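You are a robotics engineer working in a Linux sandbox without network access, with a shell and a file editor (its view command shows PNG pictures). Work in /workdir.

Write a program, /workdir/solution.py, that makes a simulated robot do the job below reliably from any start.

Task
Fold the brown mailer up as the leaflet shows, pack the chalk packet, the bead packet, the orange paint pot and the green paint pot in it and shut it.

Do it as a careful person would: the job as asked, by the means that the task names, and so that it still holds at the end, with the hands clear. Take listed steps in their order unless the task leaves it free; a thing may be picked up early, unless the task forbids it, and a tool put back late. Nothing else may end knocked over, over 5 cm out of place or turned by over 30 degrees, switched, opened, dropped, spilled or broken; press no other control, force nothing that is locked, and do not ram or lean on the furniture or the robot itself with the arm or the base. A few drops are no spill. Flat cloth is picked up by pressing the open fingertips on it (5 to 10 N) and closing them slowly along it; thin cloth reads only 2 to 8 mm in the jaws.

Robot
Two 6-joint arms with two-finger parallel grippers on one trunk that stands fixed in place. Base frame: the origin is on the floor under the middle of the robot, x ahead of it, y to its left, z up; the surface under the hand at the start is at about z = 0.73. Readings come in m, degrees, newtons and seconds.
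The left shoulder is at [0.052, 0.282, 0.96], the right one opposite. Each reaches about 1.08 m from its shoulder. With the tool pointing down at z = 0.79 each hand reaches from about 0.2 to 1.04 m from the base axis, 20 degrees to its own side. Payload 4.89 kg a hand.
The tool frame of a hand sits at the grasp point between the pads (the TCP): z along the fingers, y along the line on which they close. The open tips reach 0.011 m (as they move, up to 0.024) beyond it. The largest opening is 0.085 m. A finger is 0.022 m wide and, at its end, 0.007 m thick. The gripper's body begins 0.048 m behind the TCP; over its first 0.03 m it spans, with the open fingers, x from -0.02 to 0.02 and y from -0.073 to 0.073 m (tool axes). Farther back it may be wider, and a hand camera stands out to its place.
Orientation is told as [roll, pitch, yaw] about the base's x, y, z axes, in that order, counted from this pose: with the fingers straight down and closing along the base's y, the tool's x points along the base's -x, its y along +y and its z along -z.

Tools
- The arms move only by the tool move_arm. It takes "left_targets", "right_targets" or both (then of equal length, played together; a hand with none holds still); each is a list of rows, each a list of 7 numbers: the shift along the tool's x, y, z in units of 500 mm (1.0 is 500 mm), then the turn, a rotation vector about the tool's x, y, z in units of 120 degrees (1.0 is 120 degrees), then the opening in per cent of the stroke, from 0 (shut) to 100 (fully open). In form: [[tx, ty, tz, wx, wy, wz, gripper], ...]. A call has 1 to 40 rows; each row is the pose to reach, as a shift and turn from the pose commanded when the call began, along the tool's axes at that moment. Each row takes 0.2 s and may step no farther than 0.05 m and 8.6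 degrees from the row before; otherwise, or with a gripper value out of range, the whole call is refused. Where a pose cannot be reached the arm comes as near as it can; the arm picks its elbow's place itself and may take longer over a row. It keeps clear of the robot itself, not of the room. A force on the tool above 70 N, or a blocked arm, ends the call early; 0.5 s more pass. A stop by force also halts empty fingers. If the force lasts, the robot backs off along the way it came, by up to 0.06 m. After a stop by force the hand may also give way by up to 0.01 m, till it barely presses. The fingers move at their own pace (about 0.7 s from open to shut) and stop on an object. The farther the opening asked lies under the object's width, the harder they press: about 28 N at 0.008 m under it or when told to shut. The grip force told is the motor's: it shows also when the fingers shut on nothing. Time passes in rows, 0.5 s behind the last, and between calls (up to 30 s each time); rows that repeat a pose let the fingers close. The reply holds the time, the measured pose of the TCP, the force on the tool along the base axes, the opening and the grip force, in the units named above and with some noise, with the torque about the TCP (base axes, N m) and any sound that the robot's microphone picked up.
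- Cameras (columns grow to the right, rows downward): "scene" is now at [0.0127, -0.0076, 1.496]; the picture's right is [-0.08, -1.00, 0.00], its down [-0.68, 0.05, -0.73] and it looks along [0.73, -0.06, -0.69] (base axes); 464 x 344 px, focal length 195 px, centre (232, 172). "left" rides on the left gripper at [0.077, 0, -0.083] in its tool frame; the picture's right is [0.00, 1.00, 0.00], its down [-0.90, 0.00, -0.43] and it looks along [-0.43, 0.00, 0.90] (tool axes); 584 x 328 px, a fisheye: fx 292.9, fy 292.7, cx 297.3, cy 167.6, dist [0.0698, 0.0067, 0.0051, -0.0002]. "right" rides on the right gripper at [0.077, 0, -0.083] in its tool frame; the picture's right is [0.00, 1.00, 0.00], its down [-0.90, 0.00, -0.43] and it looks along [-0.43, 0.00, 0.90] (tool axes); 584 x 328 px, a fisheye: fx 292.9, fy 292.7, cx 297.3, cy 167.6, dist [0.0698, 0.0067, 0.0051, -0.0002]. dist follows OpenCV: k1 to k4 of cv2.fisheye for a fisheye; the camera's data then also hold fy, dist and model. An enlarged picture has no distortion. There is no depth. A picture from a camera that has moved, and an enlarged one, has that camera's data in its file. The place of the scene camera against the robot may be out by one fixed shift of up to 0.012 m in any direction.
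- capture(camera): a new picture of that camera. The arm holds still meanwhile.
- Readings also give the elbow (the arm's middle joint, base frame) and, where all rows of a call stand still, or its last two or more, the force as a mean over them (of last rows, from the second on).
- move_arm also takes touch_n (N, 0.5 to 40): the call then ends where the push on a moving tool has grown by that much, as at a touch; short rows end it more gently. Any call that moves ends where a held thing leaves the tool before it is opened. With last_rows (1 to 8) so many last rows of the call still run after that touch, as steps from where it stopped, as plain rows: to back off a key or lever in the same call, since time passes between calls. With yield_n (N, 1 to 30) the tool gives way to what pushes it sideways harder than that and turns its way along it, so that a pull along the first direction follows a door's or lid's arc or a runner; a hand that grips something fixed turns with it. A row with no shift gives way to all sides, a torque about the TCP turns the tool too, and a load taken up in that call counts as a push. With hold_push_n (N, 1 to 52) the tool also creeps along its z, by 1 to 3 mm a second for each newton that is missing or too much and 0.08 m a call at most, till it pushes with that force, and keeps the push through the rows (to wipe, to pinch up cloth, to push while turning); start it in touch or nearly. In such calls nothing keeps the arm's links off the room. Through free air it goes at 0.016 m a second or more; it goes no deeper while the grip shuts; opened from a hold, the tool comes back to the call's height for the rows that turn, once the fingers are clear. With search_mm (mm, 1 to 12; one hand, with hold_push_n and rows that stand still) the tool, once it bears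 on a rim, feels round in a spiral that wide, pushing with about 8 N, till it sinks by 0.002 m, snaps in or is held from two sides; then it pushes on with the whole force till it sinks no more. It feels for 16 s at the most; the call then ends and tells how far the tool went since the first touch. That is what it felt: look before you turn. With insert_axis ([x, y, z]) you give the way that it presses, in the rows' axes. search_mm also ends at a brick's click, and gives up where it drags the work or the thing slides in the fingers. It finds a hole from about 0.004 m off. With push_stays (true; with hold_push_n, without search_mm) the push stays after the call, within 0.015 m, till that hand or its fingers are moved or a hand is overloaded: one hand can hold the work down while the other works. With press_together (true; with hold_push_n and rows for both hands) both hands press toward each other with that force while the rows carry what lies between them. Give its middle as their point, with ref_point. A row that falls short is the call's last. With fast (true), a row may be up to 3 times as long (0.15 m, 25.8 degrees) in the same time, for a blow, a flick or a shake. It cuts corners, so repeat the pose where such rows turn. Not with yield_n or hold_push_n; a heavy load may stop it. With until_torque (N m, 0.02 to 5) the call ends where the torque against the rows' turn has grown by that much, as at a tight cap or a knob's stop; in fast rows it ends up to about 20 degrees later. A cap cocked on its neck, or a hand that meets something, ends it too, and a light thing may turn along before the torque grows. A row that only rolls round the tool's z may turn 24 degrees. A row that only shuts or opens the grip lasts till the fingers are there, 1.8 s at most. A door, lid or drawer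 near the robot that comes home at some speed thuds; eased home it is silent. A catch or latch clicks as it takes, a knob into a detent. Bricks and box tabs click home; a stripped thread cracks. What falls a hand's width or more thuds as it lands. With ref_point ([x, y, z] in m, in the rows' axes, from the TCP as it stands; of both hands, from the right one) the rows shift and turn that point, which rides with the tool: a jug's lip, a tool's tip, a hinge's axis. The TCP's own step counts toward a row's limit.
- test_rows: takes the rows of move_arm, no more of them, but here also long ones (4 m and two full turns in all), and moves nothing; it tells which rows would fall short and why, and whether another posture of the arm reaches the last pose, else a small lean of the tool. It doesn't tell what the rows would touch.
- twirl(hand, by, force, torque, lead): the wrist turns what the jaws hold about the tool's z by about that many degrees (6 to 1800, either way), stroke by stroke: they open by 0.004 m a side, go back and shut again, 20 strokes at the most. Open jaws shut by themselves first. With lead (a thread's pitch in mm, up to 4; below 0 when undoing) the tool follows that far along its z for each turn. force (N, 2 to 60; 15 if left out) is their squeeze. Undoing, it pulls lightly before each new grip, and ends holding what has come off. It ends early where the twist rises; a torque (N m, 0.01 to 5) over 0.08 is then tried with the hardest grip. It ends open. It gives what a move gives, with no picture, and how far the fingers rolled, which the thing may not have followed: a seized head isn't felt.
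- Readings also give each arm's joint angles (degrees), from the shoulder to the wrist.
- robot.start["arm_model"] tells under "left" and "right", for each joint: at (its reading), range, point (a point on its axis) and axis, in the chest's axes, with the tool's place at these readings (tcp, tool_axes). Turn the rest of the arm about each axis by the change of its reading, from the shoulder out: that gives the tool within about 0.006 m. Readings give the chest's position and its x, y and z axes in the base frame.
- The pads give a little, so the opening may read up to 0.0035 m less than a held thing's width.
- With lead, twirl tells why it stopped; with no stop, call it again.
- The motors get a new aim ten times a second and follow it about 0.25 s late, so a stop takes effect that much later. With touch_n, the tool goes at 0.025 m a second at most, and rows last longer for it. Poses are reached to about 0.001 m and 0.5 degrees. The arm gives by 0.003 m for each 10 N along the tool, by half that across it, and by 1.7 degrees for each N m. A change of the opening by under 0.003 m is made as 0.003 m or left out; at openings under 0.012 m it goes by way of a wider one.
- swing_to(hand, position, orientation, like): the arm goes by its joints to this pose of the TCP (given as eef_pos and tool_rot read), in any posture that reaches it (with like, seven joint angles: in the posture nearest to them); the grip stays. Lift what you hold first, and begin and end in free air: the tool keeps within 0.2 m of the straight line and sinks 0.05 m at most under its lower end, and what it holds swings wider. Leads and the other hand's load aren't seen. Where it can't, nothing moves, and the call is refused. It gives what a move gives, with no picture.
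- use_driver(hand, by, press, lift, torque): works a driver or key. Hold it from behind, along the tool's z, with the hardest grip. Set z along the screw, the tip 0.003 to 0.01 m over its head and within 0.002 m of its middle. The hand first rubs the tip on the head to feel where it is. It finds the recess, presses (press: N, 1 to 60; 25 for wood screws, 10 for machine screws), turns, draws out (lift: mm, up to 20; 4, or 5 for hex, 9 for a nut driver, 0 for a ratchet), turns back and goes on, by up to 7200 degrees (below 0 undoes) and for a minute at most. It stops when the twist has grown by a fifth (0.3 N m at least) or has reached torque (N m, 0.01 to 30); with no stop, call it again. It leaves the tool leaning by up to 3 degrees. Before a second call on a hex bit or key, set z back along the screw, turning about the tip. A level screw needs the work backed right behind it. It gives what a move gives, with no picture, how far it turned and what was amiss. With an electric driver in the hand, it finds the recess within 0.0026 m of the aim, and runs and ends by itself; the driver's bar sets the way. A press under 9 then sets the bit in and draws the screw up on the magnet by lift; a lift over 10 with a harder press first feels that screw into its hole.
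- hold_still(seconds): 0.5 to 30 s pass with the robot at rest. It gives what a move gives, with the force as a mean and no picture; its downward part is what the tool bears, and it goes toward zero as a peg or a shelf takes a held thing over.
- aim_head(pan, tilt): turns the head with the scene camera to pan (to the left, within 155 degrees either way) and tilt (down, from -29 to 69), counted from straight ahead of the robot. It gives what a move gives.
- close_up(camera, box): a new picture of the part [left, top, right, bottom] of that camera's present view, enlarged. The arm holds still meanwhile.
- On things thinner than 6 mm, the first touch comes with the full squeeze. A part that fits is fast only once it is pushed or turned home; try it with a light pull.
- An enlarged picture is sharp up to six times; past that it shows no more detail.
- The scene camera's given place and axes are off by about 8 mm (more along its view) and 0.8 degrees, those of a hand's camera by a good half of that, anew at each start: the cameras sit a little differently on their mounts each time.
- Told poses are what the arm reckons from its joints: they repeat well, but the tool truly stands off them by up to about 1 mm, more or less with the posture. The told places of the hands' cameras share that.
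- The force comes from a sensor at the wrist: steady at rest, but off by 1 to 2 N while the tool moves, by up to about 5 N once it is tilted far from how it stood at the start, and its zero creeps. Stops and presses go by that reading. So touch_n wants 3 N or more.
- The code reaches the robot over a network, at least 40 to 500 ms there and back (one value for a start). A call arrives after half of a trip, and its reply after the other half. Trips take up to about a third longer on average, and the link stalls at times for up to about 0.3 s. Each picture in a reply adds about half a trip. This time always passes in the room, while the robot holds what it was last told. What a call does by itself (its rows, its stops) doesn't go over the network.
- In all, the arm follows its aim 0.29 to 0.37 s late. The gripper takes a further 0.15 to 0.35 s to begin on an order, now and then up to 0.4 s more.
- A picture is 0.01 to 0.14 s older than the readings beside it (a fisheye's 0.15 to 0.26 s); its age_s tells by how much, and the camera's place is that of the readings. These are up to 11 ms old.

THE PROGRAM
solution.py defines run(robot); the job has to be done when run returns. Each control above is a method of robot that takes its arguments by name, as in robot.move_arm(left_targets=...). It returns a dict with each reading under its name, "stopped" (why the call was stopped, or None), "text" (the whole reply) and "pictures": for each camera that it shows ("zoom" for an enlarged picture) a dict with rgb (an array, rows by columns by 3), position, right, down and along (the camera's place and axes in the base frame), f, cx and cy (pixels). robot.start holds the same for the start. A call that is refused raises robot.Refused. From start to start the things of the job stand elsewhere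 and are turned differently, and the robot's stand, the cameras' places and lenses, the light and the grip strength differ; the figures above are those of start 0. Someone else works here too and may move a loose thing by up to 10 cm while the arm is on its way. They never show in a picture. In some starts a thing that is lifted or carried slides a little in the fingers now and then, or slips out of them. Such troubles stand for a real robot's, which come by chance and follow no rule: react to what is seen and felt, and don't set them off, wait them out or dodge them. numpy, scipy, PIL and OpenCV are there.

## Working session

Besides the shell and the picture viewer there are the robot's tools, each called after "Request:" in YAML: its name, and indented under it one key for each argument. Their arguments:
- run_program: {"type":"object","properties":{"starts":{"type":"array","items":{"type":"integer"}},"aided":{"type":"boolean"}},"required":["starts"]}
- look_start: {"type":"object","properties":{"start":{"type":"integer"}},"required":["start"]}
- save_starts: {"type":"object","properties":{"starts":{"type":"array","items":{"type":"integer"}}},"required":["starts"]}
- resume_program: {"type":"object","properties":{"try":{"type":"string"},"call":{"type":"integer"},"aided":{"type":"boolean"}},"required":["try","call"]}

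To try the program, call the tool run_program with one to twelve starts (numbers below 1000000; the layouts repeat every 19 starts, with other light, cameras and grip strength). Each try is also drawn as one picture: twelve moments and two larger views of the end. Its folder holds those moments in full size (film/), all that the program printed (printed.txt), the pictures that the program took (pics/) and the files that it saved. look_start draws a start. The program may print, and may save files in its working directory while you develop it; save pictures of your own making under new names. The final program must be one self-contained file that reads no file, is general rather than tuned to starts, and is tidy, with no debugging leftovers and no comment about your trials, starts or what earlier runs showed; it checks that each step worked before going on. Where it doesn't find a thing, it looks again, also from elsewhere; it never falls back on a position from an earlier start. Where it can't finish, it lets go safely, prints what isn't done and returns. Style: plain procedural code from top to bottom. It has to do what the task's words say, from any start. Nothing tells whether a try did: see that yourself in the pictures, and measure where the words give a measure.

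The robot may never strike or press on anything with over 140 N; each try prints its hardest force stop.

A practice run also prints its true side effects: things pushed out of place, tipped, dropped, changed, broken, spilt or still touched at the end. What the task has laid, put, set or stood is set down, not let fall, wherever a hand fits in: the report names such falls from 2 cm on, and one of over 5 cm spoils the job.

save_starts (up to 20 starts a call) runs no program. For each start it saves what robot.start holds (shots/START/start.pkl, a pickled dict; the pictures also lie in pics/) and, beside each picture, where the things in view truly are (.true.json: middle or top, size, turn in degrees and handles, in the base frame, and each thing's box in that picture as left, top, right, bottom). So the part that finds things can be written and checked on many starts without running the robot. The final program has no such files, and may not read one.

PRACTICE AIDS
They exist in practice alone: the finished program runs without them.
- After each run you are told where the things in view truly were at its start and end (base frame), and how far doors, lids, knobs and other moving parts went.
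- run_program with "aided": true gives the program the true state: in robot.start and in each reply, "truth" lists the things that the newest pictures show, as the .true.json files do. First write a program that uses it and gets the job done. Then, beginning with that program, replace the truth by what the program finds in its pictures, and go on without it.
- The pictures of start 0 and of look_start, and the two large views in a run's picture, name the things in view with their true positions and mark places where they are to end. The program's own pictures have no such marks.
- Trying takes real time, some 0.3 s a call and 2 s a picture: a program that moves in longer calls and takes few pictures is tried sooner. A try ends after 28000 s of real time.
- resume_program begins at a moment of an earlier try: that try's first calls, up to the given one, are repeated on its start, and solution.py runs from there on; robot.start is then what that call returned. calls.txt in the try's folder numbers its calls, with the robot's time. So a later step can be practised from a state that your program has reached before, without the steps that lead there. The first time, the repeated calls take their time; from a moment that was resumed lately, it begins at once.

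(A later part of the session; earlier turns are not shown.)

View /workdir/dev/ends059.png

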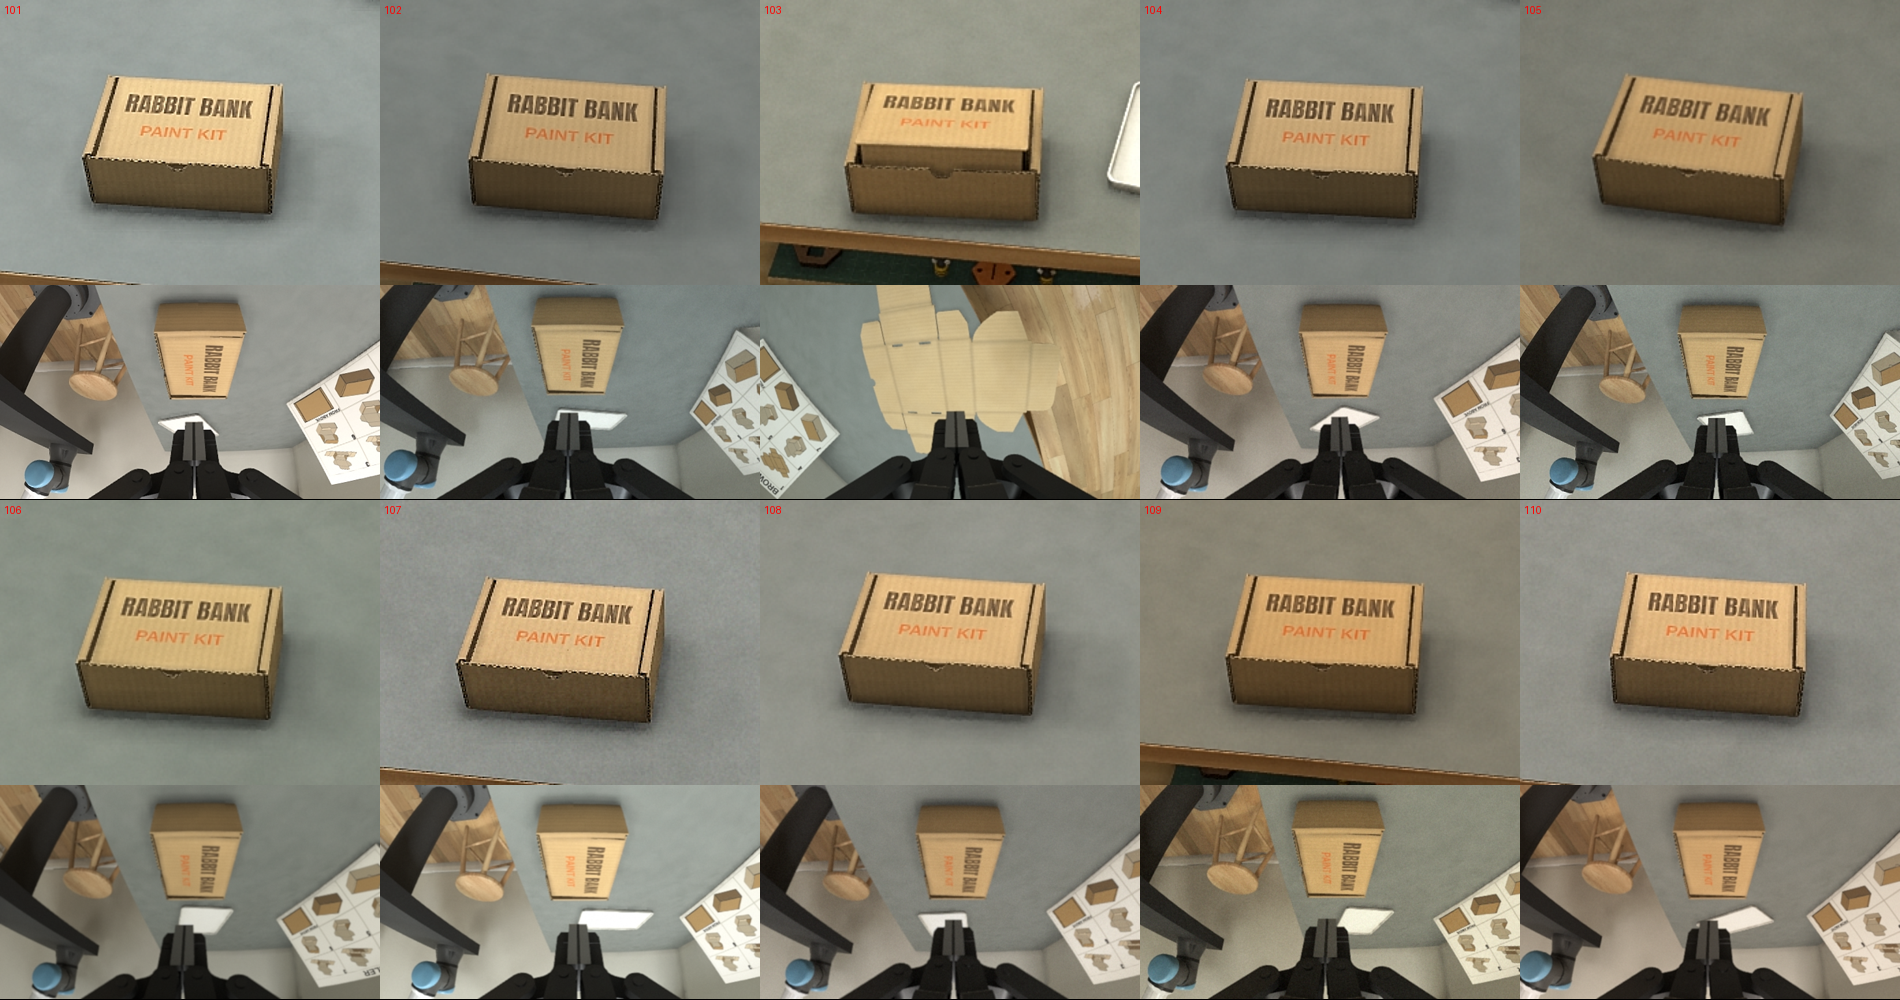

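```bash
cd /workdir/dev; cat src/a_head.py src/b_motion.py
```

```text
"""Fold the brown mailer, pack the four goods in it and shut it.

Lengths are in mm, angles in degrees. Most places are given in the mailer's own frame: the origin
lies on the table under the middle of its floor, X points to the lid, Y to the left and Z up.
"""
import re

import cv2
import numpy as np
from scipy.optimize import least_squares
from scipy.spatial.transform import Rotation
from scipy.stats import theilslopes

TABLE = 730.0
CARD = 2.7
WALL = 65.3
LID = 113.0
LID_HINGE = np.array([59.0, 0.0, 66.6])
LEFT, RIGHT = 1, -1
BACK, FRONT = 1, -1
HAND = {LEFT: 'left', RIGHT: 'right'}
SIDE = {'left': LEFT, 'right': RIGHT}
OTHER = {'left': 'right', 'right': 'left'}
EARS = {'right back ear': (RIGHT, BACK), 'right front ear': (RIGHT, FRONT),
        'left back ear': (LEFT, BACK), 'left front ear': (LEFT, FRONT)}
DOWN = np.diag([-1.0, 1.0, -1.0])
WRIST = 242.0
WRIST_LINK = 100.0
ARM_OFFSET = 133.0
ARM_LENGTH = 812.0
ATTEMPTS = 6
PARK = {'left': (450, 520, 1020), 'right': (420, -340, 1020)}

# For each of the goods: its breadth, length (0 if it is round) and height, as it should lie and as it lies
# on its side; its colour's hue, the hue's spread, the least saturation and brightness; its place in the mailer.
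GOODS = {
    'chalk packet': dict(sizes=[(40, 86, 20), (20, 86, 40)], colour=(218, 18, 0.33, 0.13), place=(10, 54)),
    'bead packet': dict(sizes=[(40, 62, 22), (22, 62, 40)], colour=(338, 24, 0.16, 0.13), place=(10, -54)),
    'orange paint pot': dict(sizes=[(35, 0, 24), (24, 30, 33)], colour=(25, 11, 0.56, 0.55), place=(34, 0)),
    'green paint pot': dict(sizes=[(35, 0, 24), (24, 30, 33)], colour=(108, 30, 0.3, 0.13), place=(-5, 0))}

# What the program knows: the robot and its last reply, each hand's commanded pose, the mailer's place and
# fold angles ('box'), how far each fold may have sprung ('loose'), the corrections of the camera mounts, the
# map of the table, which hand holds the mailer down and what the right hand carries.
S = {}


class Failed(Exception):
    """A step did not do what it should."""


def check(condition, complaint):
    if not condition:
        raise Failed(complaint)


# ---------------------------------------------------------------- geometry

def vec(*values):
    return np.array(values, float)


def cos_sin(angle):
    return np.cos(np.radians(angle)), np.sin(np.radians(angle))


def heading(angle):
    return vec(*cos_sin(angle), 0)


def azimuth(v):
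    return np.degrees(np.arctan2(v[1], v[0]))


def wrap(angle, about=0.0):
    return (angle - about + 180) % 360 - 180 + about


def turn(rotvec):
    return cv2.Rodrigues(np.radians(np.asarray(rotvec, float)))[0]


def rotvec(R):
    return np.degrees(Rotation.from_matrix(R).as_rotvec())


def frame(box=None):
    """Axes and origin of the mailer's frame."""
    box = box or S['box']
    return turn([0, 0, box['yaw']]), vec(box['x'], box['y'], TABLE)


def to_base(q, box=None):
    R, origin = frame(box)
    return np.asarray(q, float) @ R.T + origin


def to_box(p, box=None):
    R, origin = frame(box)
    return (np.asarray(p, float) - origin) @ R


def blank_panels():
    """The flat blank: for each panel its parent, a point on its crease, the crease's axis and its outline."""
    def whole(half):
        return half + [(x, -y) for x, y in half[::-1]]

    ear = [(62, 87.3), (122.5, 87.3), (120.5, 117.5), (106, 142.5), (65, 142.5), (62, 139.5)]
    wing = [(126.5, 80), (232.5, 80), (213, 135.3), (176, 135.3), (164, 129.5), (153, 122), (140, 110),
            (131, 96)]
    panels = {
        'floor': (None, (0, 0), (0, 0), whole([(-59, 90.7), (59, 90.7)])),
        'front': ('floor', (-59, 0), (0, 1),
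                  whole([(-113.3, 2), (-116.5, 7.8), (-124.3, 11), (-124.3, 88), (-59, 88)])),
        'back': ('floor', (59, 0), (0, -1), whole([(59, 88), (124.3, 88)])),
        'lid': ('back', (124.3, 0), (0, -1), whole([(124.3, 80), (237.3, 80)])),
        'tuck': ('lid', (237.3, 0), (0, -1),
                 whole([(237.3, 75), (275.5, 75), (286.5, 72), (294.5, 64), (297.5, 53)]))}
    for s, side in HAND.items():
        for name, parent, y, outline in (
                ('front ear', 'front', 87.3, [(-x, y) for x, y in ear]),
                ('back ear', 'back', 87.3, ear),
                ('wing', 'lid', 80, wing),
                ('outer', 'floor', 90.7, [(-60.7, 90.7), (60.7, 90.7), (60.7, 155.8), (-60.7, 155.8)]),
                ('top', side + ' outer', 155.8, [(-56.5, 155.8), (56.5, 155.8), (56.2, 162.7), (-56.2, 162.7)]),
                ('inner', side + ' top', 162.7, [(-56.2, 162.7), (56.2, 162.7), (53.5, 226), (-53.5, 226)])):
            panels[f'{side} {name}'] = (parent, (0, s * y), (s, 0), [(u, s * v) for u, v in outline])
    return panels


def rim_points(outline, step=4.0):
    """Points along an outline, on the card's lower and upper face."""
    corners = np.array(outline, float)
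    points = []
    for a, b in zip(corners, np.roll(corners, -1, 0)):
        points += list(np.linspace(a, b, int(np.linalg.norm(b - a) / step) + 1, endpoint=False))
    return np.array([[(x, y, 0), (x, y, CARD)] for x, y in points])


PANELS = blank_panels()
RIMS = {name: rim_points(panel[3]) for name, panel in PANELS.items()}


def folded_rims(box):
    """The panels' rims in the base frame, for the place and the fold angles in box."""
    frames = {None: frame(box)}
    for name, (parent, point, axis, _) in PANELS.items():
        R, t = frames[parent]
        fold, pivot = turn(vec(*axis, 0) * box.get(name, 0)), vec(*point, CARD / 2)
        frames[name] = (R @ fold, R @ (pivot - fold @ pivot) + t)
    return [RIMS[name] @ frames[name][0].T + frames[name][1] for name in PANELS]


# ---------------------------------------------------------------- poses: (position, axes, opening)

def attitude(camera, lean=0.0, toward=0.0):
    """Tool axes with the hand's camera toward one azimuth and the hand leaning toward another."""
    return turn(lean * heading(toward + 90)) @ turn([0, 0, camera - 180]) @ DOWN


def leaning(camera, lean):
    return attitude(camera, np.hypot(lean[0], lean[1]), azimuth(lean))


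def tip_length(opening):
    return np.interp(opening, [0, 21, 42.5, 64, 85], [24, 23.8, 21.8, 17.6, 11])


def tip(q, R, opening=0.0, finger=0, box=None):
    """The pose that has the fingers' end, or that of one finger, at q; q and R in the mailer's frame."""
    R = frame(box)[0] @ R
    return to_base(q, box) - R @ vec(0, finger * opening / 2, tip_length(opening)), R, opening


def against(q, normal, R, gap=0.0):
    """The pose that has the shut fingers' end against the card at q."""
    return tip(q + normal * (CARD / 2 + 7 * abs(R[:, 1] @ normal) + 10 * abs(R[:, 0] @ normal) + gap), R)


def shifted(pose, shift):
    return pose[0] + shift, pose[1], pose[2]


def backed(pose, distance):
    return shifted(pose, -distance * pose[1][:, 2])


def opened(pose, opening):
    return pose[0], pose[1], opening


def wrist(pose):
    return backed(pose, WRIST)[0]


def arm_plane(hand, wrists):
    """The azimuth of the plane that the arm bends in, and how far out and up the wrist lies in it."""
    x, y, up = (wrists - S['shoulders'][hand]).T
    out = np.sqrt(np.maximum(x ** 2 + y ** 2 - ARM_OFFSET ** 2, 1))
    return azimuth((x, y)) + SIDE[hand] * azimuth((out, ARM_OFFSET)), out, up


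def spare_reach(hand, wrists, along):
    """How much farther the arm could stretch, with its wrist at these points and the tool along that axis."""
    plane, out, up = arm_plane(hand, wrists)
    c, s = cos_sin(plane)
    c, s = cos_sin(azimuth((-along[2], along[0] * c + along[1] * s)))
    return ARM_LENGTH - np.hypot(out - WRIST_LINK * c, up - WRIST_LINK * s)


def middle_roll(hand, pose):
    """The azimuth of the hand's camera with the arm's last joint in the middle of its range."""
    return 180 + arm_plane(hand, wrist(pose))[0]


def as_numbers(hand, pose):
    """Position, lean, roll and opening; mixing these keeps the last joint within its range."""
    position, R, opening = pose
    lean = np.degrees(np.arccos(np.clip(-R[2, 2], -1, 1))) * heading(azimuth(-R[:, 2]))
    camera = azimuth((leaning(180, lean) @ DOWN).T @ R[:, 0])
    return vec(*position, *lean[:2], wrap(camera, middle_roll(hand, pose)), opening)


def as_pose(numbers):
    return numbers[:3], leaning(numbers[5], numbers[3:5]), numbers[6]


def within_reach(hand, pose):
    """The pose itself or, if the arm cannot stretch that far, one nearer to the shoulder."""
    lack = max(-spare_reach(hand, wrist(pose), pose[1][:, 2]), 0)
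    inward = S['shoulders'][hand] - wrist(pose)
    return shifted(pose, (lack + min(lack, 15)) * inward / np.linalg.norm(inward))


def ease(hand, pose):
    """How far a pose lies within the arm's reach (mm) and its last joint's range (degrees)."""
    return min(spare_reach(hand, wrist(pose), pose[1][:, 2]),
               165 - abs(as_numbers(hand, pose)[5] - middle_roll(hand, pose)))


# ---------------------------------------------------------------- moving

def call(name, **arguments):
    try:
        reply = getattr(S['robot'], name)(**arguments)
    except S['robot'].Refused as refusal:
        raise Failed(f'{name} was refused: {refusal}')
    if 'left_eef_pos' in reply:
        S['reply'] = reply
    S['clicks'] += reply.get('heard', '').count('click')
    return reply


def measured(hand):
    turned = Rotation.from_euler('xyz', S['reply'][hand + '_tool_rot'], degrees=True).as_matrix()
    return 1000 * vec(*S['reply'][hand + '_eef_pos']), turned @ DOWN


def width(hand):
    return 1000 * S['reply'][hand + '_gripper_width']


def force(hand):
    """The push on the tool, along the mailer's axes."""
    return (vec(*S['reply'][hand + '_wrist_force']) - S['zero'][hand]) @ frame()[0]


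def tip_height(hand):
    """The height of the lower finger's end over the table."""
    (position, R), opening = measured(hand), S['pose'][hand][2]
    return position[2] + R[2, 2] * tip_length(opening) - abs(R[2, 1]) * opening / 2 - TABLE


def adopt_measured(hand):
    S['pose'][hand] = (*measured(hand), S['pose'][hand][2])


def cut_into_rows(ways, speed, spin):
    """For each row, the number of the pose that it heads for and each hand's pose."""
    rows = []
    last = {hand: as_numbers(hand, S['pose'][hand]) for hand in ways}
    for leg in range(max(map(len, ways.values()))):
        steps = {hand: as_numbers(hand, way[min(leg, len(way) - 1)]) - last[hand] for hand, way in ways.items()}
        seconds = max(max(np.linalg.norm(step[:3]) / speed, (np.hypot(*step[3:5]) + abs(step[5])) / spin)
                      for step in steps.values())
        count = int(seconds / 0.2 - 0.01) + 1
        rows += [(leg, {hand: as_pose(last[hand] + steps[hand] * (k + 1) / count) for hand in ways})
                 for k in range(count)]
        last = {hand: last[hand] + steps[hand] for hand in ways}
    return rows


def target_row(hand, pose):
    position, R, _ = S['pose'][hand]
    return [*map(float, (pose[0] - position) @ R / 500), *map(float, rotvec(R.T @ pose[1]) / 120),
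            float(np.clip(pose[2] / 0.85, 0, 100))]


def move(speed=240, spin=42, hold=0, touch=None, resumes=3, **ways):
    """Take the named hands through their poses in step, then stand still for hold seconds.

    With touch (N) the one straight move ends at a touch; tells whether it did. The move is taken up again
    after a row out of reach, a thing that left the fingers or a jolt under the pinning hand.
    """
    ways = {hand: [within_reach(hand, pose) for pose in (way if isinstance(way, list) else [way])]
            for hand, way in ways.items()}
    rows = cut_into_rows(ways, speed, spin)
    rows += rows[-1:] * round(hold * 5)
    while rows:
        batch, rows, before = rows[:40], rows[40:], dict(S['pose'])
        targets = {hand + '_targets': [target_row(hand, poses[hand]) for _, poses in batch] for hand in ways}
        reply = call('move_arm', **targets, **({'touch_n': touch} if touch else {}))
        S['pose'].update(batch[-1][1])
        stop = reply['stopped'] or ''.join(f'{key}, {reply[key]}' for key in reply if 'out of reach' in key)
        if stop:
            for hand in SIDE if reply['stopped'] else ways:
                adopt_measured(hand)
        if 'as much as was asked' in stop:
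            for hand in ways:
                start, line = before[hand][0], batch[-1][1][hand][0] - before[hand][0]
                share = (S['pose'][hand][0] - start) @ line / max(line @ line, 1e-6)
                S['pose'][hand] = shifted(before[hand], share * line)
            return True
        if stop:
            jolted = S['pinned'] and S['pinned'][0] not in ways and f"({S['pinned'][0]} hand)" in stop
            harmless = jolted or 'left the tool' in stop or not reply['stopped']
            check(resumes and harmless, 'the arm was stopped: ' + stop)
            row = re.search(r'row (\d+)', stop)
            leg, poses = batch[min(int(row.group(1)) if row else 40, len(batch)) - 1]
            move(40, resumes=resumes - 1, **{**before, **poses})
            rest = {hand: way[min(leg, len(way) - 1):] for hand, way in ways.items()}
            return move(speed, spin, hold, touch, resumes - 1, **rest)
    return False


def approach(speed=240, **ways):
    """Move through free air, then take the readings as the hands' poses and as the forces' zero."""
    move(speed, hold=0.4, **ways)
    for hand in ways:
        adopt_measured(hand)
        S['zero'][hand] = vec(*S['reply'][hand + '_wrist_force'])


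def set_opening(hand, opening, seconds=1.0):
    move(hold=seconds, **{hand: opened(S['pose'][hand], opening)})


def overhead(pose, height=200):
    return shifted(pose, vec(0, 0, max(0, TABLE + height - pose[0][2])))


def park(*hands):
    move(**{hand: [overhead(S['pose'][hand], 250), (vec(*PARK[hand]), DOWN, S['pose'][hand][2])] for hand in hands})


def press(hand, newtons):
    """Bear down with that force. The arm gives outward as it presses, so it is drawn in as well."""
    for _ in range(3):
        lack = newtons - force(hand)[2]
        if abs(lack) > 2.5:
            move(30, hold=0.4, **{hand: shifted(S['pose'][hand], vec(-lack / 6, 0, -lack / 2.1))})


def pin(hand, q, R, newtons, height=0):
    """Hold the mailer down with shut fingers at q, on its floor or that much higher."""
    if S['pinned'] != (hand, q):
        unpin()
        above = tip((*q, height + 17), R)
        ready = backed(above, 100)
        approach(**{hand: [overhead(S['pose'][hand], 160), overhead(ready, 160), ready, above]})
        check(move(touch=5, **{hand: tip((*q, height - 3), R)}), 'no card under the finger')
        S['pinned'] = (hand, q)
    press(hand, newtons)


def unpin():
    if S['pinned']:
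        hand, S['pinned'] = S['pinned'][0], None
        free = shifted((*measured(hand), 0), vec(0, 0, 5))
        move(50, **{hand: free})
        move(**{hand: backed(free, 110)})
```

```bash
cd /workdir/dev; cat shim.py build.sh; sed -n 325,385p ../runs/059_start103/calls.txt | cut -c1-200; ls ../runs/059_start103/pics | grep png | tail -22 | tr '\n' ' '
```

```text
# ======== dev shim
import sys, pickle, glob, time
np.set_printoptions(precision=1, suppress=True, linewidth=250)
D = dict(n=0, truth={}, shown={})
_log = open('log.txt', 'w')
def log(*a): print(*a, file=_log, flush=True)
AB={'front wall':'F','back wall':'B','lid':'Lid','tuck flap':'tk','left front ear':'lfe','right front ear':'rfe','left back ear':'lbe','right back ear':'rbe','left outer wall':'LO','left wall top':'LT','left inner wall':'LI','right outer wall':'RO','right wall top':'RT','right inner wall':'RI','left lid wing':'lw','right lid wing':'rw'}
MY={'front':'F','back':'B','lid':'Lid','tuck':'tk','left front ear':'lfe','right front ear':'rfe','left back ear':'lbe','right back ear':'rbe','left outer':'LO','right outer':'RO','left wing':'lw','right wing':'rw','left inner':'LI','right inner':'RI'}
def _where():
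    f = sys._getframe(2); names = []
    while f and f.f_code.co_name not in ('succeeds', '_step'):
        if f.f_code.co_name not in ('move', '_look', 'look'): names.append(f'{f.f_code.co_name}:{f.f_lineno}' if f.f_back.f_code.co_name == '_step' or not names else f.f_code.co_name)
        f = f.f_back
    return '<'.join(names[:3])
def _tm():
    m = D['truth'].get('brown mailer')
    if not m: return ''
    q = to_box(1000 * vec(*m['centre'])); return f"@{q[0]:.1f},{q[1]:.1f},{wrap(m['yaw'] + 90 - S['box']['yaw']):.1f}" + (f" t{m['tilt']}" if m['tilt'] else '')
_call = call
def call(name, **a):
    r = _call(name, **a); D['n'] += 1
    t = r.get('truth') or []; t = t.get('things', t) if isinstance(t, dict) else t
    D['truth'].update({x['name']: x for x in t}); ch = []
    for x in t:
        k = AB.get(x['name'][13:])
        if k and 'now' in x and abs(x['now'] - D['shown'].get(k, 0)) > 1.5: D['shown'][k] = x['now']; ch.append(f"{k}={x['now']:.0f}")
        if x['name'] in GOODS:
            c = 1000 * vec(*x['centre'])
            if np.linalg.norm(c - D['shown'].get(x['name'], 0)) > 3: D['shown'][x['name']] = c; ch.append(f"{x['name'][:5]}={to_box(c).round()}t{x['tilt']}")
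    if name == 'move_arm':
        o = f"{D['n']} {r['time']:.0f}s {_where()}"
        for h in SIDE:
            if h + '_targets' in a or (S['pinned'] or [0])[0] == h:
                p, R = measured(h); q = to_box(p + R[:, 2] * tip_length(width(h)))
                o += f" | {h[0].upper()}" + (f"({q[0]:.0f},{q[1]:.0f},{q[2]:.1f}) w{width(h):.1f}" if h + '_targets' in a else '') + " F(%.0f,%.0f,%.0f)" % tuple(force(h))
        m = _tm() if any(x['name'] == 'brown mailer' for x in t) else ''
        if m == D.get('m'): m = ''
        elif m: D['m'] = m
        odd = {k: v for k, v in r.items() if not k.startswith(('left_', 'right_', 'chest', 'head', 'truth', 'pictures', 'text', 'time', 'stopped')) and 'allow a turn' not in k and 'stops so far' not in k}
        log(o, *ch, m, '!!' + r['stopped'] if r['stopped'] and 'as much' not in r['stopped'] else '', '!!' + str(odd) if odd else '')
    elif ch: log('  ', name, *ch)
    return r
def _seeing(f):
    def _look():
        a = S['box']; v = f(); b = S['box']; moved = np.hypot(b['x'] - a['x'], b['y'] - a['y']) + 2 * abs(b['yaw'] - a['yaw'])
        log(f"   LOOK {D['n']} moved {moved:.1f} share {D.get('share', 0):.2f} box {b['x']:.0f},{b['y']:.0f},{b['yaw']:.1f} err {_tm()}", *[f"{MY.get(k, k)}={b[k]:.0f}/{D['shown'].get(MY.get(k), 0):.0f}" for k in S['loose']])
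        return v
    return _look
look, glance = _seeing(look), _seeing(glance)
_lm = locate_mailer
def locate_mailer(*a):
    b, D['share'] = _lm(*a)
    if list(a[1]) == ['lid', 'front']: log('   FINAL lid', b['lid'], D['share'])
    return b, D['share']
_bp = best_place
def best_place(stage):
    g, m = _bp(stage); b = S['box']; now = fitness(stage, [(b['x'], b['y'])], b['yaw'])[0]
    if now < 25: log(f'   PLAN {stage} now {now:.0f} best {m:.0f} at', g)
    return g, m
_lg = locate_goods
def locate_goods(view, name):
    p = _lg(view, name); t = D['truth'].get(name)
    log('   GOODS', name[:5], view['camera'], p and f"{to_box(p['foot'])} {p['yaw']:.0f} {p['size'][0]} {p['miss']:.3f}", 'err', p and t and np.r_[p['foot'][:2] - 1000 * vec(*t['centre'][:2]), wrap(2 * (p['yaw'] - t['yaw'] - 90)) / 2])
    return p
def _wrap(i, name, step):
    def _step(*a):
        log(f"== STEP {i} {name} n={D['n']} t={S['reply']['time']:.0f}", _tm())
        if i == 1: log('   mounts', vec(*S['mounts'].values()), 'edge', S['edge'], S['box'])
        with open('state.pkl', 'ab') as f: pickle.dump((i, {k: v for k, v in S.items() if k not in ('robot', 'reply', 'whole')} | {'whole': S.get('whole') and {**S['whole'], 'rgb': 0, 'warm': 0, 'light': np.zeros(S['whole']['light'].shape, bool)}}, D), f)
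        if i == STOP: raise SystemExit
        try: step(*a)
        except Failed as e:
            log('XX FAILED', name, e)
            if HALT: take('scene', to_base((40, 0, 30)), 260); raise SystemExit
            raise
    return _step
STEPS[:] = [(n, _wrap(i, n, s), *a) for i, (n, s, *a) in enumerate(STEPS)]
survey = STEPS[0][1]
_run = run
def run(robot):
    try:
        if not RESUME: return _run(robot)
        with open(glob.glob(f'/workdir/runs/{RESUME[0]}*/state.pkl')[0], 'rb') as f:
            while True:
                i, s, d = pickle.load(f)
                if i == RESUME[1]: break
        i -= 3 * (RESUME[0] < '055' and i > 8)
        S.update(s, robot=robot, reply=robot.start); D.update(d); del STEPS[:i]; globals()['begin'] = lambda r: 0; _run(robot)
    except SystemExit: pass
    finally: log('END', *[f'{k}={v:.0f}' for k, v in D['shown'].items() if k not in GOODS])
DROP = {}
_put = put_in
def put_in(name):
    if DROP.get(name):
        x, y, h = DROP[name].pop(0); size = S['carried']['size']
        c = lambda x, y, h: gripping(to_base((x, y, h)), S['box']['yaw'], size, size[0] - 8)
        approach(150, right=[shifted(S['pose']['right'], (0, 0, 52)), c(0, -230, 55), c(x, min(y, -160), h), c(x, y, h)])
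        set_opening('right', size[0] + 8); set_opening('right', size[0] - 8)
        check(False, 'test drop')
    _put(name)
_wr = within_reach
def within_reach(hand, pose):
    p = _wr(hand, pose); d = np.linalg.norm(p[0] - pose[0])
    if d > 0: log(f'   CLAMP {hand} {d:.0f} z{pose[0][2] - TABLE:.0f}', _where())
    return p
_so = sticks_out
def sticks_out(view, ear):
    r = _so(view, ear)
    if r: log('   EAR OUT', ear)
    return r
CROWD = {}
_aim, _fits = aim_at, fits_between
def aim_at(name, seen):
    D['crowd'] = CROWD.get(name) and CROWD[name].pop(0)
    return _aim(name, seen)
def fits_between(grip, others): return not D.get('crowd') and _fits(grip, others)
_da = draw_apart
def draw_apart(seen, others):
    D['crowd'] = 0; log('   DRAW room', room_round(footprint(seen), others)); _da(seen, others)
#!/bin/bash
# build.sh final | build.sh STOP HALT [RUN STEP]
cd /workdir/dev
cat src/a_head.py src/b_motion.py src/c_vision.py src/d_plan.py src/e_steps.py > ../solution.py
if [ "$1" != final ]; then
  cat shim.py >> ../solution.py
  if [ -n "$3" ]; then R="('$3', $4)"; grep "== STEP $4 " ../runs/$3*/log.txt | head -1; else R=None; fi
  echo "STOP, HALT, RESUME = $1, $2, $R" >> ../solution.py
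fi
python -m py_compile ../solution.py; rm -rf ../__pycache__
325 767.2 s move_arm
326 767.4 s capture
327 769.8 s move_arm
328 769.9 s close_up
329 773.4 s move_arm
330 775.6 s move_arm
331 778.2 s move_arm
332 779.7 s move_arm
333 781.1 s move_arm
334 783.1 s move_arm
335 783.2 s capture
336 786.8 s move_arm
337 787.0 s close_up
338 790.8 s move_arm
339 793.2 s move_arm
340 796.8 s move_arm
341 804.4 s move_arm
342 806.9 s move_arm
343 809.9 s move_arm
344 811.1 s move_arm
345 815.1 s move_arm
346 815.2 s close_up
347 819.5 s move_arm
348 820.9 s move_arm
349 823.2 s move_arm
350 831.8 s move_arm
351 834.8 s move_arm
352 836.0 s move_arm
353 840.3 s move_arm
354 841.5 s move_arm
355 844.0 s move_arm
356 845.2 s move_arm
357 846.5 s move_arm
358 847.7 s move_arm
359 852.0 s move_arm
360 855.4 s move_arm
361 857.0 s move_arm
362 858.5 s move_arm
363 860.1 s move_arm
364 861.8 s move_arm
365 866.8 s move_arm
366 866.9 s close_up
367 870.9 s move_arm
368 872.5 s move_arm
369 878.5 s move_arm
370 881.8 s move_arm
371 883.4 s move_arm
372 884.9 s move_arm
373 886.5 s move_arm
374 888.0 s move_arm
375 889.4 s move_arm
376 891.0 s move_arm
377 892.3 s move_arm
378 893.9 s move_arm
379 895.6 s move_arm
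380 900.7 s move_arm
381 900.8 s close_up
382 904.9 s move_arm
383 906.4 s move_arm
384 912.4 s move_arm
385 915.7 s move_arm
330_zoom.png 332_right.png 336_right.png 338_zoom.png 348_right.png 351_zoom.png 353_right.png 357_right.png 359_zoom.png 366_right.png 368_zoom.png 370_right.png 375_right.png 377_zoom.png 384_right.png 386_zoom.png 396_zoom.png 417_zoom.png 433_zoom.png 449_zoom.png 466_zoom.png 483_zoom.png 
```

```bash
cd /workdir/dev; cat src/d_plan.py
```

```text
# ---------------------------------------------------------------- the hands' poses at the mailer

def at_edge(edge, out, camera, depth, height):
    """The open hand with one finger's pad depth inside the edge of a flat flap that points to out."""
    R = attitude(camera, 3, out)
    return tip(vec(*edge, height) - depth * heading(out), R, 85, np.sign(R[:, 1] @ heading(out)))


def holding_front(y, camera, opening=0, box=None):
    return tip((-59, y, 38), attitude(camera), opening, box=box)


def on_wall(end, angle, gap=0):
    """A finger on the outer face of the front or back wall, folded by angle."""
    c, s = cos_sin(angle)
    R, y = (attitude(0, 40, 0), 0) if end == BACK else (attitude(90, 25, 180), 35)
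    return against(vec(end * 58.5, y, CARD / 2) + 51 * vec(end * c, 0, s), vec(end * s, 0, -c), R, gap)


def on_ear(side, end, angle, gap=0):
    """A finger on the outer face of an ear of the front or back wall, folded by angle."""
    c, s = cos_sin(angle)
    mirror, normal = vec(1, side, 1), vec(end * c, s, 0)
    if end == BACK:
        camera = np.interp(angle, [0, 60, 135], [80, 90, 130])
        radius, lean = 42, 38 * heading(camera)
    else:
        camera = np.interp(angle, [0, 154], [290, 186])
        radius, lean = 35, vec(-10, 28, 0) + 15 * normal
    return against(mirror * (vec(end * 59, 87, 12) + radius * vec(-end * s, c, 0)), mirror * normal,
                   leaning(side * camera, mirror * lean), gap)


def forking(side, y, z, lean, opening, x=0, tilt=0):
    """The open hand astride a side wall, with its inner finger's end at x, y, z."""
    return tip((x, side * y, z), leaning(180, (-tilt, side * lean)), opening, -side)


def clasping(side, opening, z=22):
    return tip((-24, side * 88, z), attitude(180, 18, 180), opening)


def on_wall_top(side, z):
    return tip((20, side * 95, z), attitude(180, 43, -88 * side))


def lid_axes(angle):
    """Along the lid from its hinge, and the normal of its inner face."""
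    c, s = cos_sin(angle)
    return vec(-s, 0, c), vec(-c, 0, -s)


def holding_tuck(lid, tuck, opening=0):
    along = lid_axes(lid + tuck)[0]
    R = np.column_stack([(0, 1, 0), np.cross(-along, (0, 1, 0)), -along])
    return tip(LID_HINGE + LID * lid_axes(lid)[0] + 32 * along, R, opening)


def holding_wing(side, lid, wing, opening=0, tilt=0):
    """tilt brings the hand forward out of the wing's plane, which spares reach."""
    along, inward = lid_axes(lid)
    c, s = cos_sin(wing)
    out = vec(0, side * c, 0) + s * inward
    c, s = cos_sin(24)
    x, z = c * out - s * along, -c * along - s * out
    R = turn([0, -tilt, 0]) @ np.column_stack([x, np.cross(z, x), z])
    return tip(LID_HINGE + 74 * along + (0, side * 80, 0) + 37 * out, R, opening)


def on_lid(lid, gap=0):
    along, inward = lid_axes(lid)
    return against(LID_HINGE + 58 * along + (0, 10, 0), -inward, attitude(180, 20, 90), gap)


def on_tuck(lid, tuck, radius, gap=0):
    along, inward = lid_axes(lid + tuck)
    return against(LID_HINGE + LID * lid_axes(lid)[0] + radius * along, -inward, attitude(270, 55, 180), gap)


def on_floor(q, R):
    return tip((*q, 0), R)


def front_pin(hand, y):
    """The better of two ways for the other hand to hold the floor while this one lifts the front wall at y.

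    Gives its margin of reach and of room between the arms, and the way.
    """
    ways = []
    for side in (1, -1):
        pinning = (30, y + 30 * side), attitude(90 * side, 30, 90 * side)
        apart = SIDE[hand] * (to_base((-100, y, 0)) - wrist(on_floor(*pinning)))[1]
        ways.append((min(ease(OTHER[hand], on_floor(*pinning)), apart - 70), pinning))
    return max(ways, key=lambda way: way[0])


def floor_pin(side):
    return (0, 15 * side), attitude(90 * side, 25, 90 * side)


# ---------------------------------------------------------------- where to work

def needs(stage):
    """What a stage needs: the mailer's yaw, each hand's farthest poses, the points that must lie on
    the table and, besides the mailer itself, those that must be clear of other things."""
    if stage == 'walls':
        poses = dict(left=[tip((25, 35, 0), attitude(0, 40, 0)), at_edge((297.5, 0), 0, 90, -9, 80),
                           tip((240, 0, 42), attitude(0, 50, 0)), on_wall(BACK, 178)],
                     right=[on_wall(FRONT, 175), tip((-10, 0, 0), attitude(180, 15, 180))])
        return 90, poses, [(-60, 105), (297, 40)], [(-130, 90), (-130, -90), (-130, 0), (320, 0)]
    if stage == 'lid':
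        poses = {hand: [backed(holding_wing(side, -30, 0, 42, 20), 45)] for side, hand in HAND.items()}
        poses['left'] += [tip((124, 0, 270), attitude(90)), on_lid(46)]
        poses['right'] += [tip((31, 0, 110), attitude(180, 12, 180))]
        return 0, poses, [(-70, 90), (-70, -90)], [(80, -190), (0, -150), (80, 190), (220, 0)]
    side = SIDE[stage]
    poses = {stage: [at_edge((0, side * 226), 90 * side, 180, 0, 0), forking(side, 53, 48, 10, 41), clasping(side, 9),
                     forking(side, 58, 99, 50, 55)],
             OTHER[stage]: [on_floor(*floor_pin(-side)), on_wall_top(side, 70)]}
    for s, hand in HAND.items() if stage == 'right' else ():
        poses[hand] += [on_ear(s, end, angle, gap) for end in (BACK, FRONT) for angle, gap in ((0, 50), (154, 0))]
        poses[hand].append(on_floor(*floor_pin(s)))
    return 0, poses, [(-68, 90), (-68, -90), (-30, side * 240)], [(0, side * 252), (220, 0)]


def outline(extra=()):
    """Points of the mailer's outline, and extra ones, in its own frame."""
    points = np.concatenate(folded_rims({**S['box'], 'x': 0, 'y': 0, 'yaw': 0}))[::3, 0] * (1, 1, 0)
    return np.vstack([points, *[(x, y, 0) for x, y in extra]])


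def fitness(stage, places, yaw):
    """For each place (x, y), the least of the stage's margins in mm."""
    _, poses, borne, extra = needs(stage)
    R, origins = turn([0, 0, yaw]), np.column_stack([places, np.full(len(places), TABLE)])
    margins = [spare_reach(hand, origins + R @ to_box(wrist(pose)), R @ frame()[0].T @ pose[1][:, 2])
               for hand in poses for pose in poses[hand]]
    margins += [from_edge(origins + R @ vec(*q, 0)) for q in borne]
    margins.append(clearance(origins[:, None] + outline(extra) @ R.T).min(1))
    return np.minimum(np.min(margins, 0), 35)


def best_place(stage):
    box = S['box']
    places = np.mgrid[450:950:10, -150:450:10].reshape(2, -1).T
    best = (-np.inf,)
    for turned in (0, -6, 6, -12, 12):
        yaw = wrap(needs(stage)[0] + turned, box['yaw'])
        margins = fitness(stage, places, yaw)
        merit = margins - 0.3 * abs(turned) - 0.02 * np.linalg.norm(places - (box['x'], box['y']), axis=1)
        x, y = places[merit.argmax()]
        best = max(best, (merit.max(), margins[merit.argmax()], x, y, yaw))
    return vec(*best[2:]), best[1]


def route(goal):
    """Places (x, y, yaw) on a way to the goal that keeps the mailer off the other things."""
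    here, points = vec(*[S['box'][key] for key in ('x', 'y', 'yaw')]), outline()
    best = (np.inf, None)
    for dx, dy, share in np.mgrid[-60:61:30, -30:151:30, 0:1.1:0.5].reshape(3, -1).T:
        via = here + (dx, dy, share * (goal[2] - here[2]))
        way = np.vstack([np.linspace(here, via, 7)[1:], np.linspace(via, goal, 7)[1:]])
        margins = [min(clearance(vec(x, y, 0) + points @ turn([0, 0, yaw]).T).min(), from_edge(vec(x, y)) - 30)
                   for x, y, yaw in way]
        cost = (np.maximum(30 - vec(*margins), 0) ** 2).sum() + np.hypot(dx, dy) + np.hypot(*(goal - via)[:2])
        if cost < best[0]:
            best = (cost, way)
    return [dict(x=x, y=y, yaw=yaw) for x, y, yaw in best[1]]


def front_grip_merit(hand, y, camera, way):
    """How many places of the way that grip on the front wall reaches, and with what margin."""
    margins = np.minimum.accumulate([ease(hand, holding_front(y, camera, 0, box)) for box in [S['box'], *way]])
    if S['box']['front'] < 70:
        lifting = [ease(hand, at_edge((-124.3, y), 180, camera, *spot)) for spot in ((-9, 0), (45, 57), (75, 0))]
        margins = np.minimum(margins, min(*lifting, front_pin(hand, y)[0]))
    count = max((margins[1:] > 0).sum(), 1)
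    return count, margins[count]


# ---------------------------------------------------------------- taking hold of flaps, carrying the mailer

def scoop(hand, edge, out, radius, camera, pinning, probe=(-9, 0), newtons=9):
    """Catch the edge of a flat flap with a finger's pad, swing the flap up and grip it upright.

    The other hand holds the floor down. probe says where the finger feels for the table's level, and
    how high the surface is there. Each swing leaves the edge a little higher on the pad; the fingers
    close once it no longer bears on the finger's end.
    """
    def at(depth, height):
        return at_edge(edge, out, camera, depth, height)

    def closing(inside, height, opening):
        return tip(vec(*edge, height) - (radius + 1 + inside) * heading(out), attitude(camera), opening)

    approach(**{hand: [overhead(S['pose'][hand], 220), overhead(at(probe[0], 0), 220), at(probe[0], 130)]})
    glance()
    approach(**{hand: [at(probe[0], 90), at(probe[0], probe[1] + 9)]})
    check(move(touch=4, **{hand: at(probe[0], probe[1] - 5)}), 'no table under the finger')
    level = tip_height(hand) - probe[1]
    check(abs(level) < 2.5, 'the finger is not on the table')
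    move(**{hand: [at(probe[0], 70), at(-9, 70)]})
    glance()
    pin(OTHER[hand], *pinning, 26)
    depth = 4.0
    for attempt in range(3):
        low = level - 1 - 0.5 * attempt
        for top in (16, 66, 66):
            move(80, **{hand: [at(-9, tip_height(hand)), at(-9, level + 2)]})
            move(15, hold=0.4, **{hand: [at(-9, low), at(depth, low)]})
            for _ in range(2):
                change = np.clip(depth + (newtons - force(hand) @ heading(out)) / 2.4, 2, 7) - depth
                if abs(change) > 0.6:
                    depth += change
                    move(15, hold=0.4, **{hand: at(depth, low)})
            move(40, hold=0.2, **{hand: [at(depth + radius * (1 - c), low + (radius - 3) * s)
                                         for c, s in map(cos_sin, np.linspace(0, top, top // 5 + 1))]})
            if top > 16 and force(hand)[2] < 3:
                break
        move(18, hold=0.8, **{hand: [closing(*step) for step in ((15, 46, 85), (15, 44, 64), (11, 42, 42),
                                                                 (4, 40, 20), (0, 38, 8.5), (0, 38, 0))]})
        if 1.5 < width(hand) < 6:
            return
        move(60, hold=0.6, **{hand: [closing(0, 50, 30), closing(0, 75, 85)]})
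    check(False, 'the flap could not be caught')


def grip_front(hand, y, camera):
    if S['box']['front'] < 70:
        S['loose']['front'] = 8
        scoop(hand, (-124.3, y), 180, 64.5, camera, front_pin(hand, y)[1], probe=(75, CARD))
        S['box']['front'] = max(S['box']['front'], 50)
        unpin()
        park(OTHER[hand])
    else:
        ready = holding_front(y, camera, 44)
        approach(**{hand: [overhead(S['pose'][hand], 250), overhead(ready, 250), overhead(ready, 130)]})
        move(120, **{hand: ready})
        set_opening(hand, 0, 1.2)
        check(1.5 < width(hand) < 6, 'the front wall is not in the fingers')


def release_front(hand):
    """A wall that is only half raised springs back against the finger, and so shifts the mailer."""
    pose, upright = S['pose'][hand], S['box']['front'] > 70
    free = opened(pose, 44) if upright else opened(shifted(pose, frame()[0] @ (-16, 0, 0)), 68)
    move(50, hold=0.8, **{hand: [opened(pose, 8.5), free]})
    move(**{hand: overhead(free, 130)})
    park(hand)
    if not upright:
        S['box']['x'], S['box']['y'] = to_base((18, 0, 0))[:2]


def make_room(stage):
    """Carry the mailer by its front wall to where both hands can do the stage's work."""
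    for _ in range(5):
        box, (goal, best) = S['box'], best_place(stage)
        margin = fitness(stage, [(box['x'], box['y'])], box['yaw'])[0]
        if box['front'] > 35 and abs(wrap(box['yaw'] - needs(stage)[0])) < 16 and margin >= min(best - 6, 12):
            return
        if box['front'] < 70:
            goal[:2] -= 18 * heading(goal[2])[:2]
        way = route(goal)
        grips = {(hand, y, camera): front_grip_merit(hand, y, camera, way)
                 for hand in SIDE for y in (-35, 35) for camera in (90, -90)}
        hand, y, camera = max(grips, key=grips.get)
        way = way[:grips[hand, y, camera][0]]
        unpin()
        park('left', 'right')
        grip_front(hand, y, camera)
        poses = [holding_front(y, camera, 0, place) for place in way]
        lifted = [shifted(pose, vec(0, 0, 2)) for pose in [S['pose'][hand], *poses]]
        move(90, 28, hold=0.4, resumes=0, **{hand: lifted + poses[-1:]})
        S['box'].update(way[-1])
        release_front(hand)
        look()
    check(False, 'the mailer could not be brought to a place to work on it')
```

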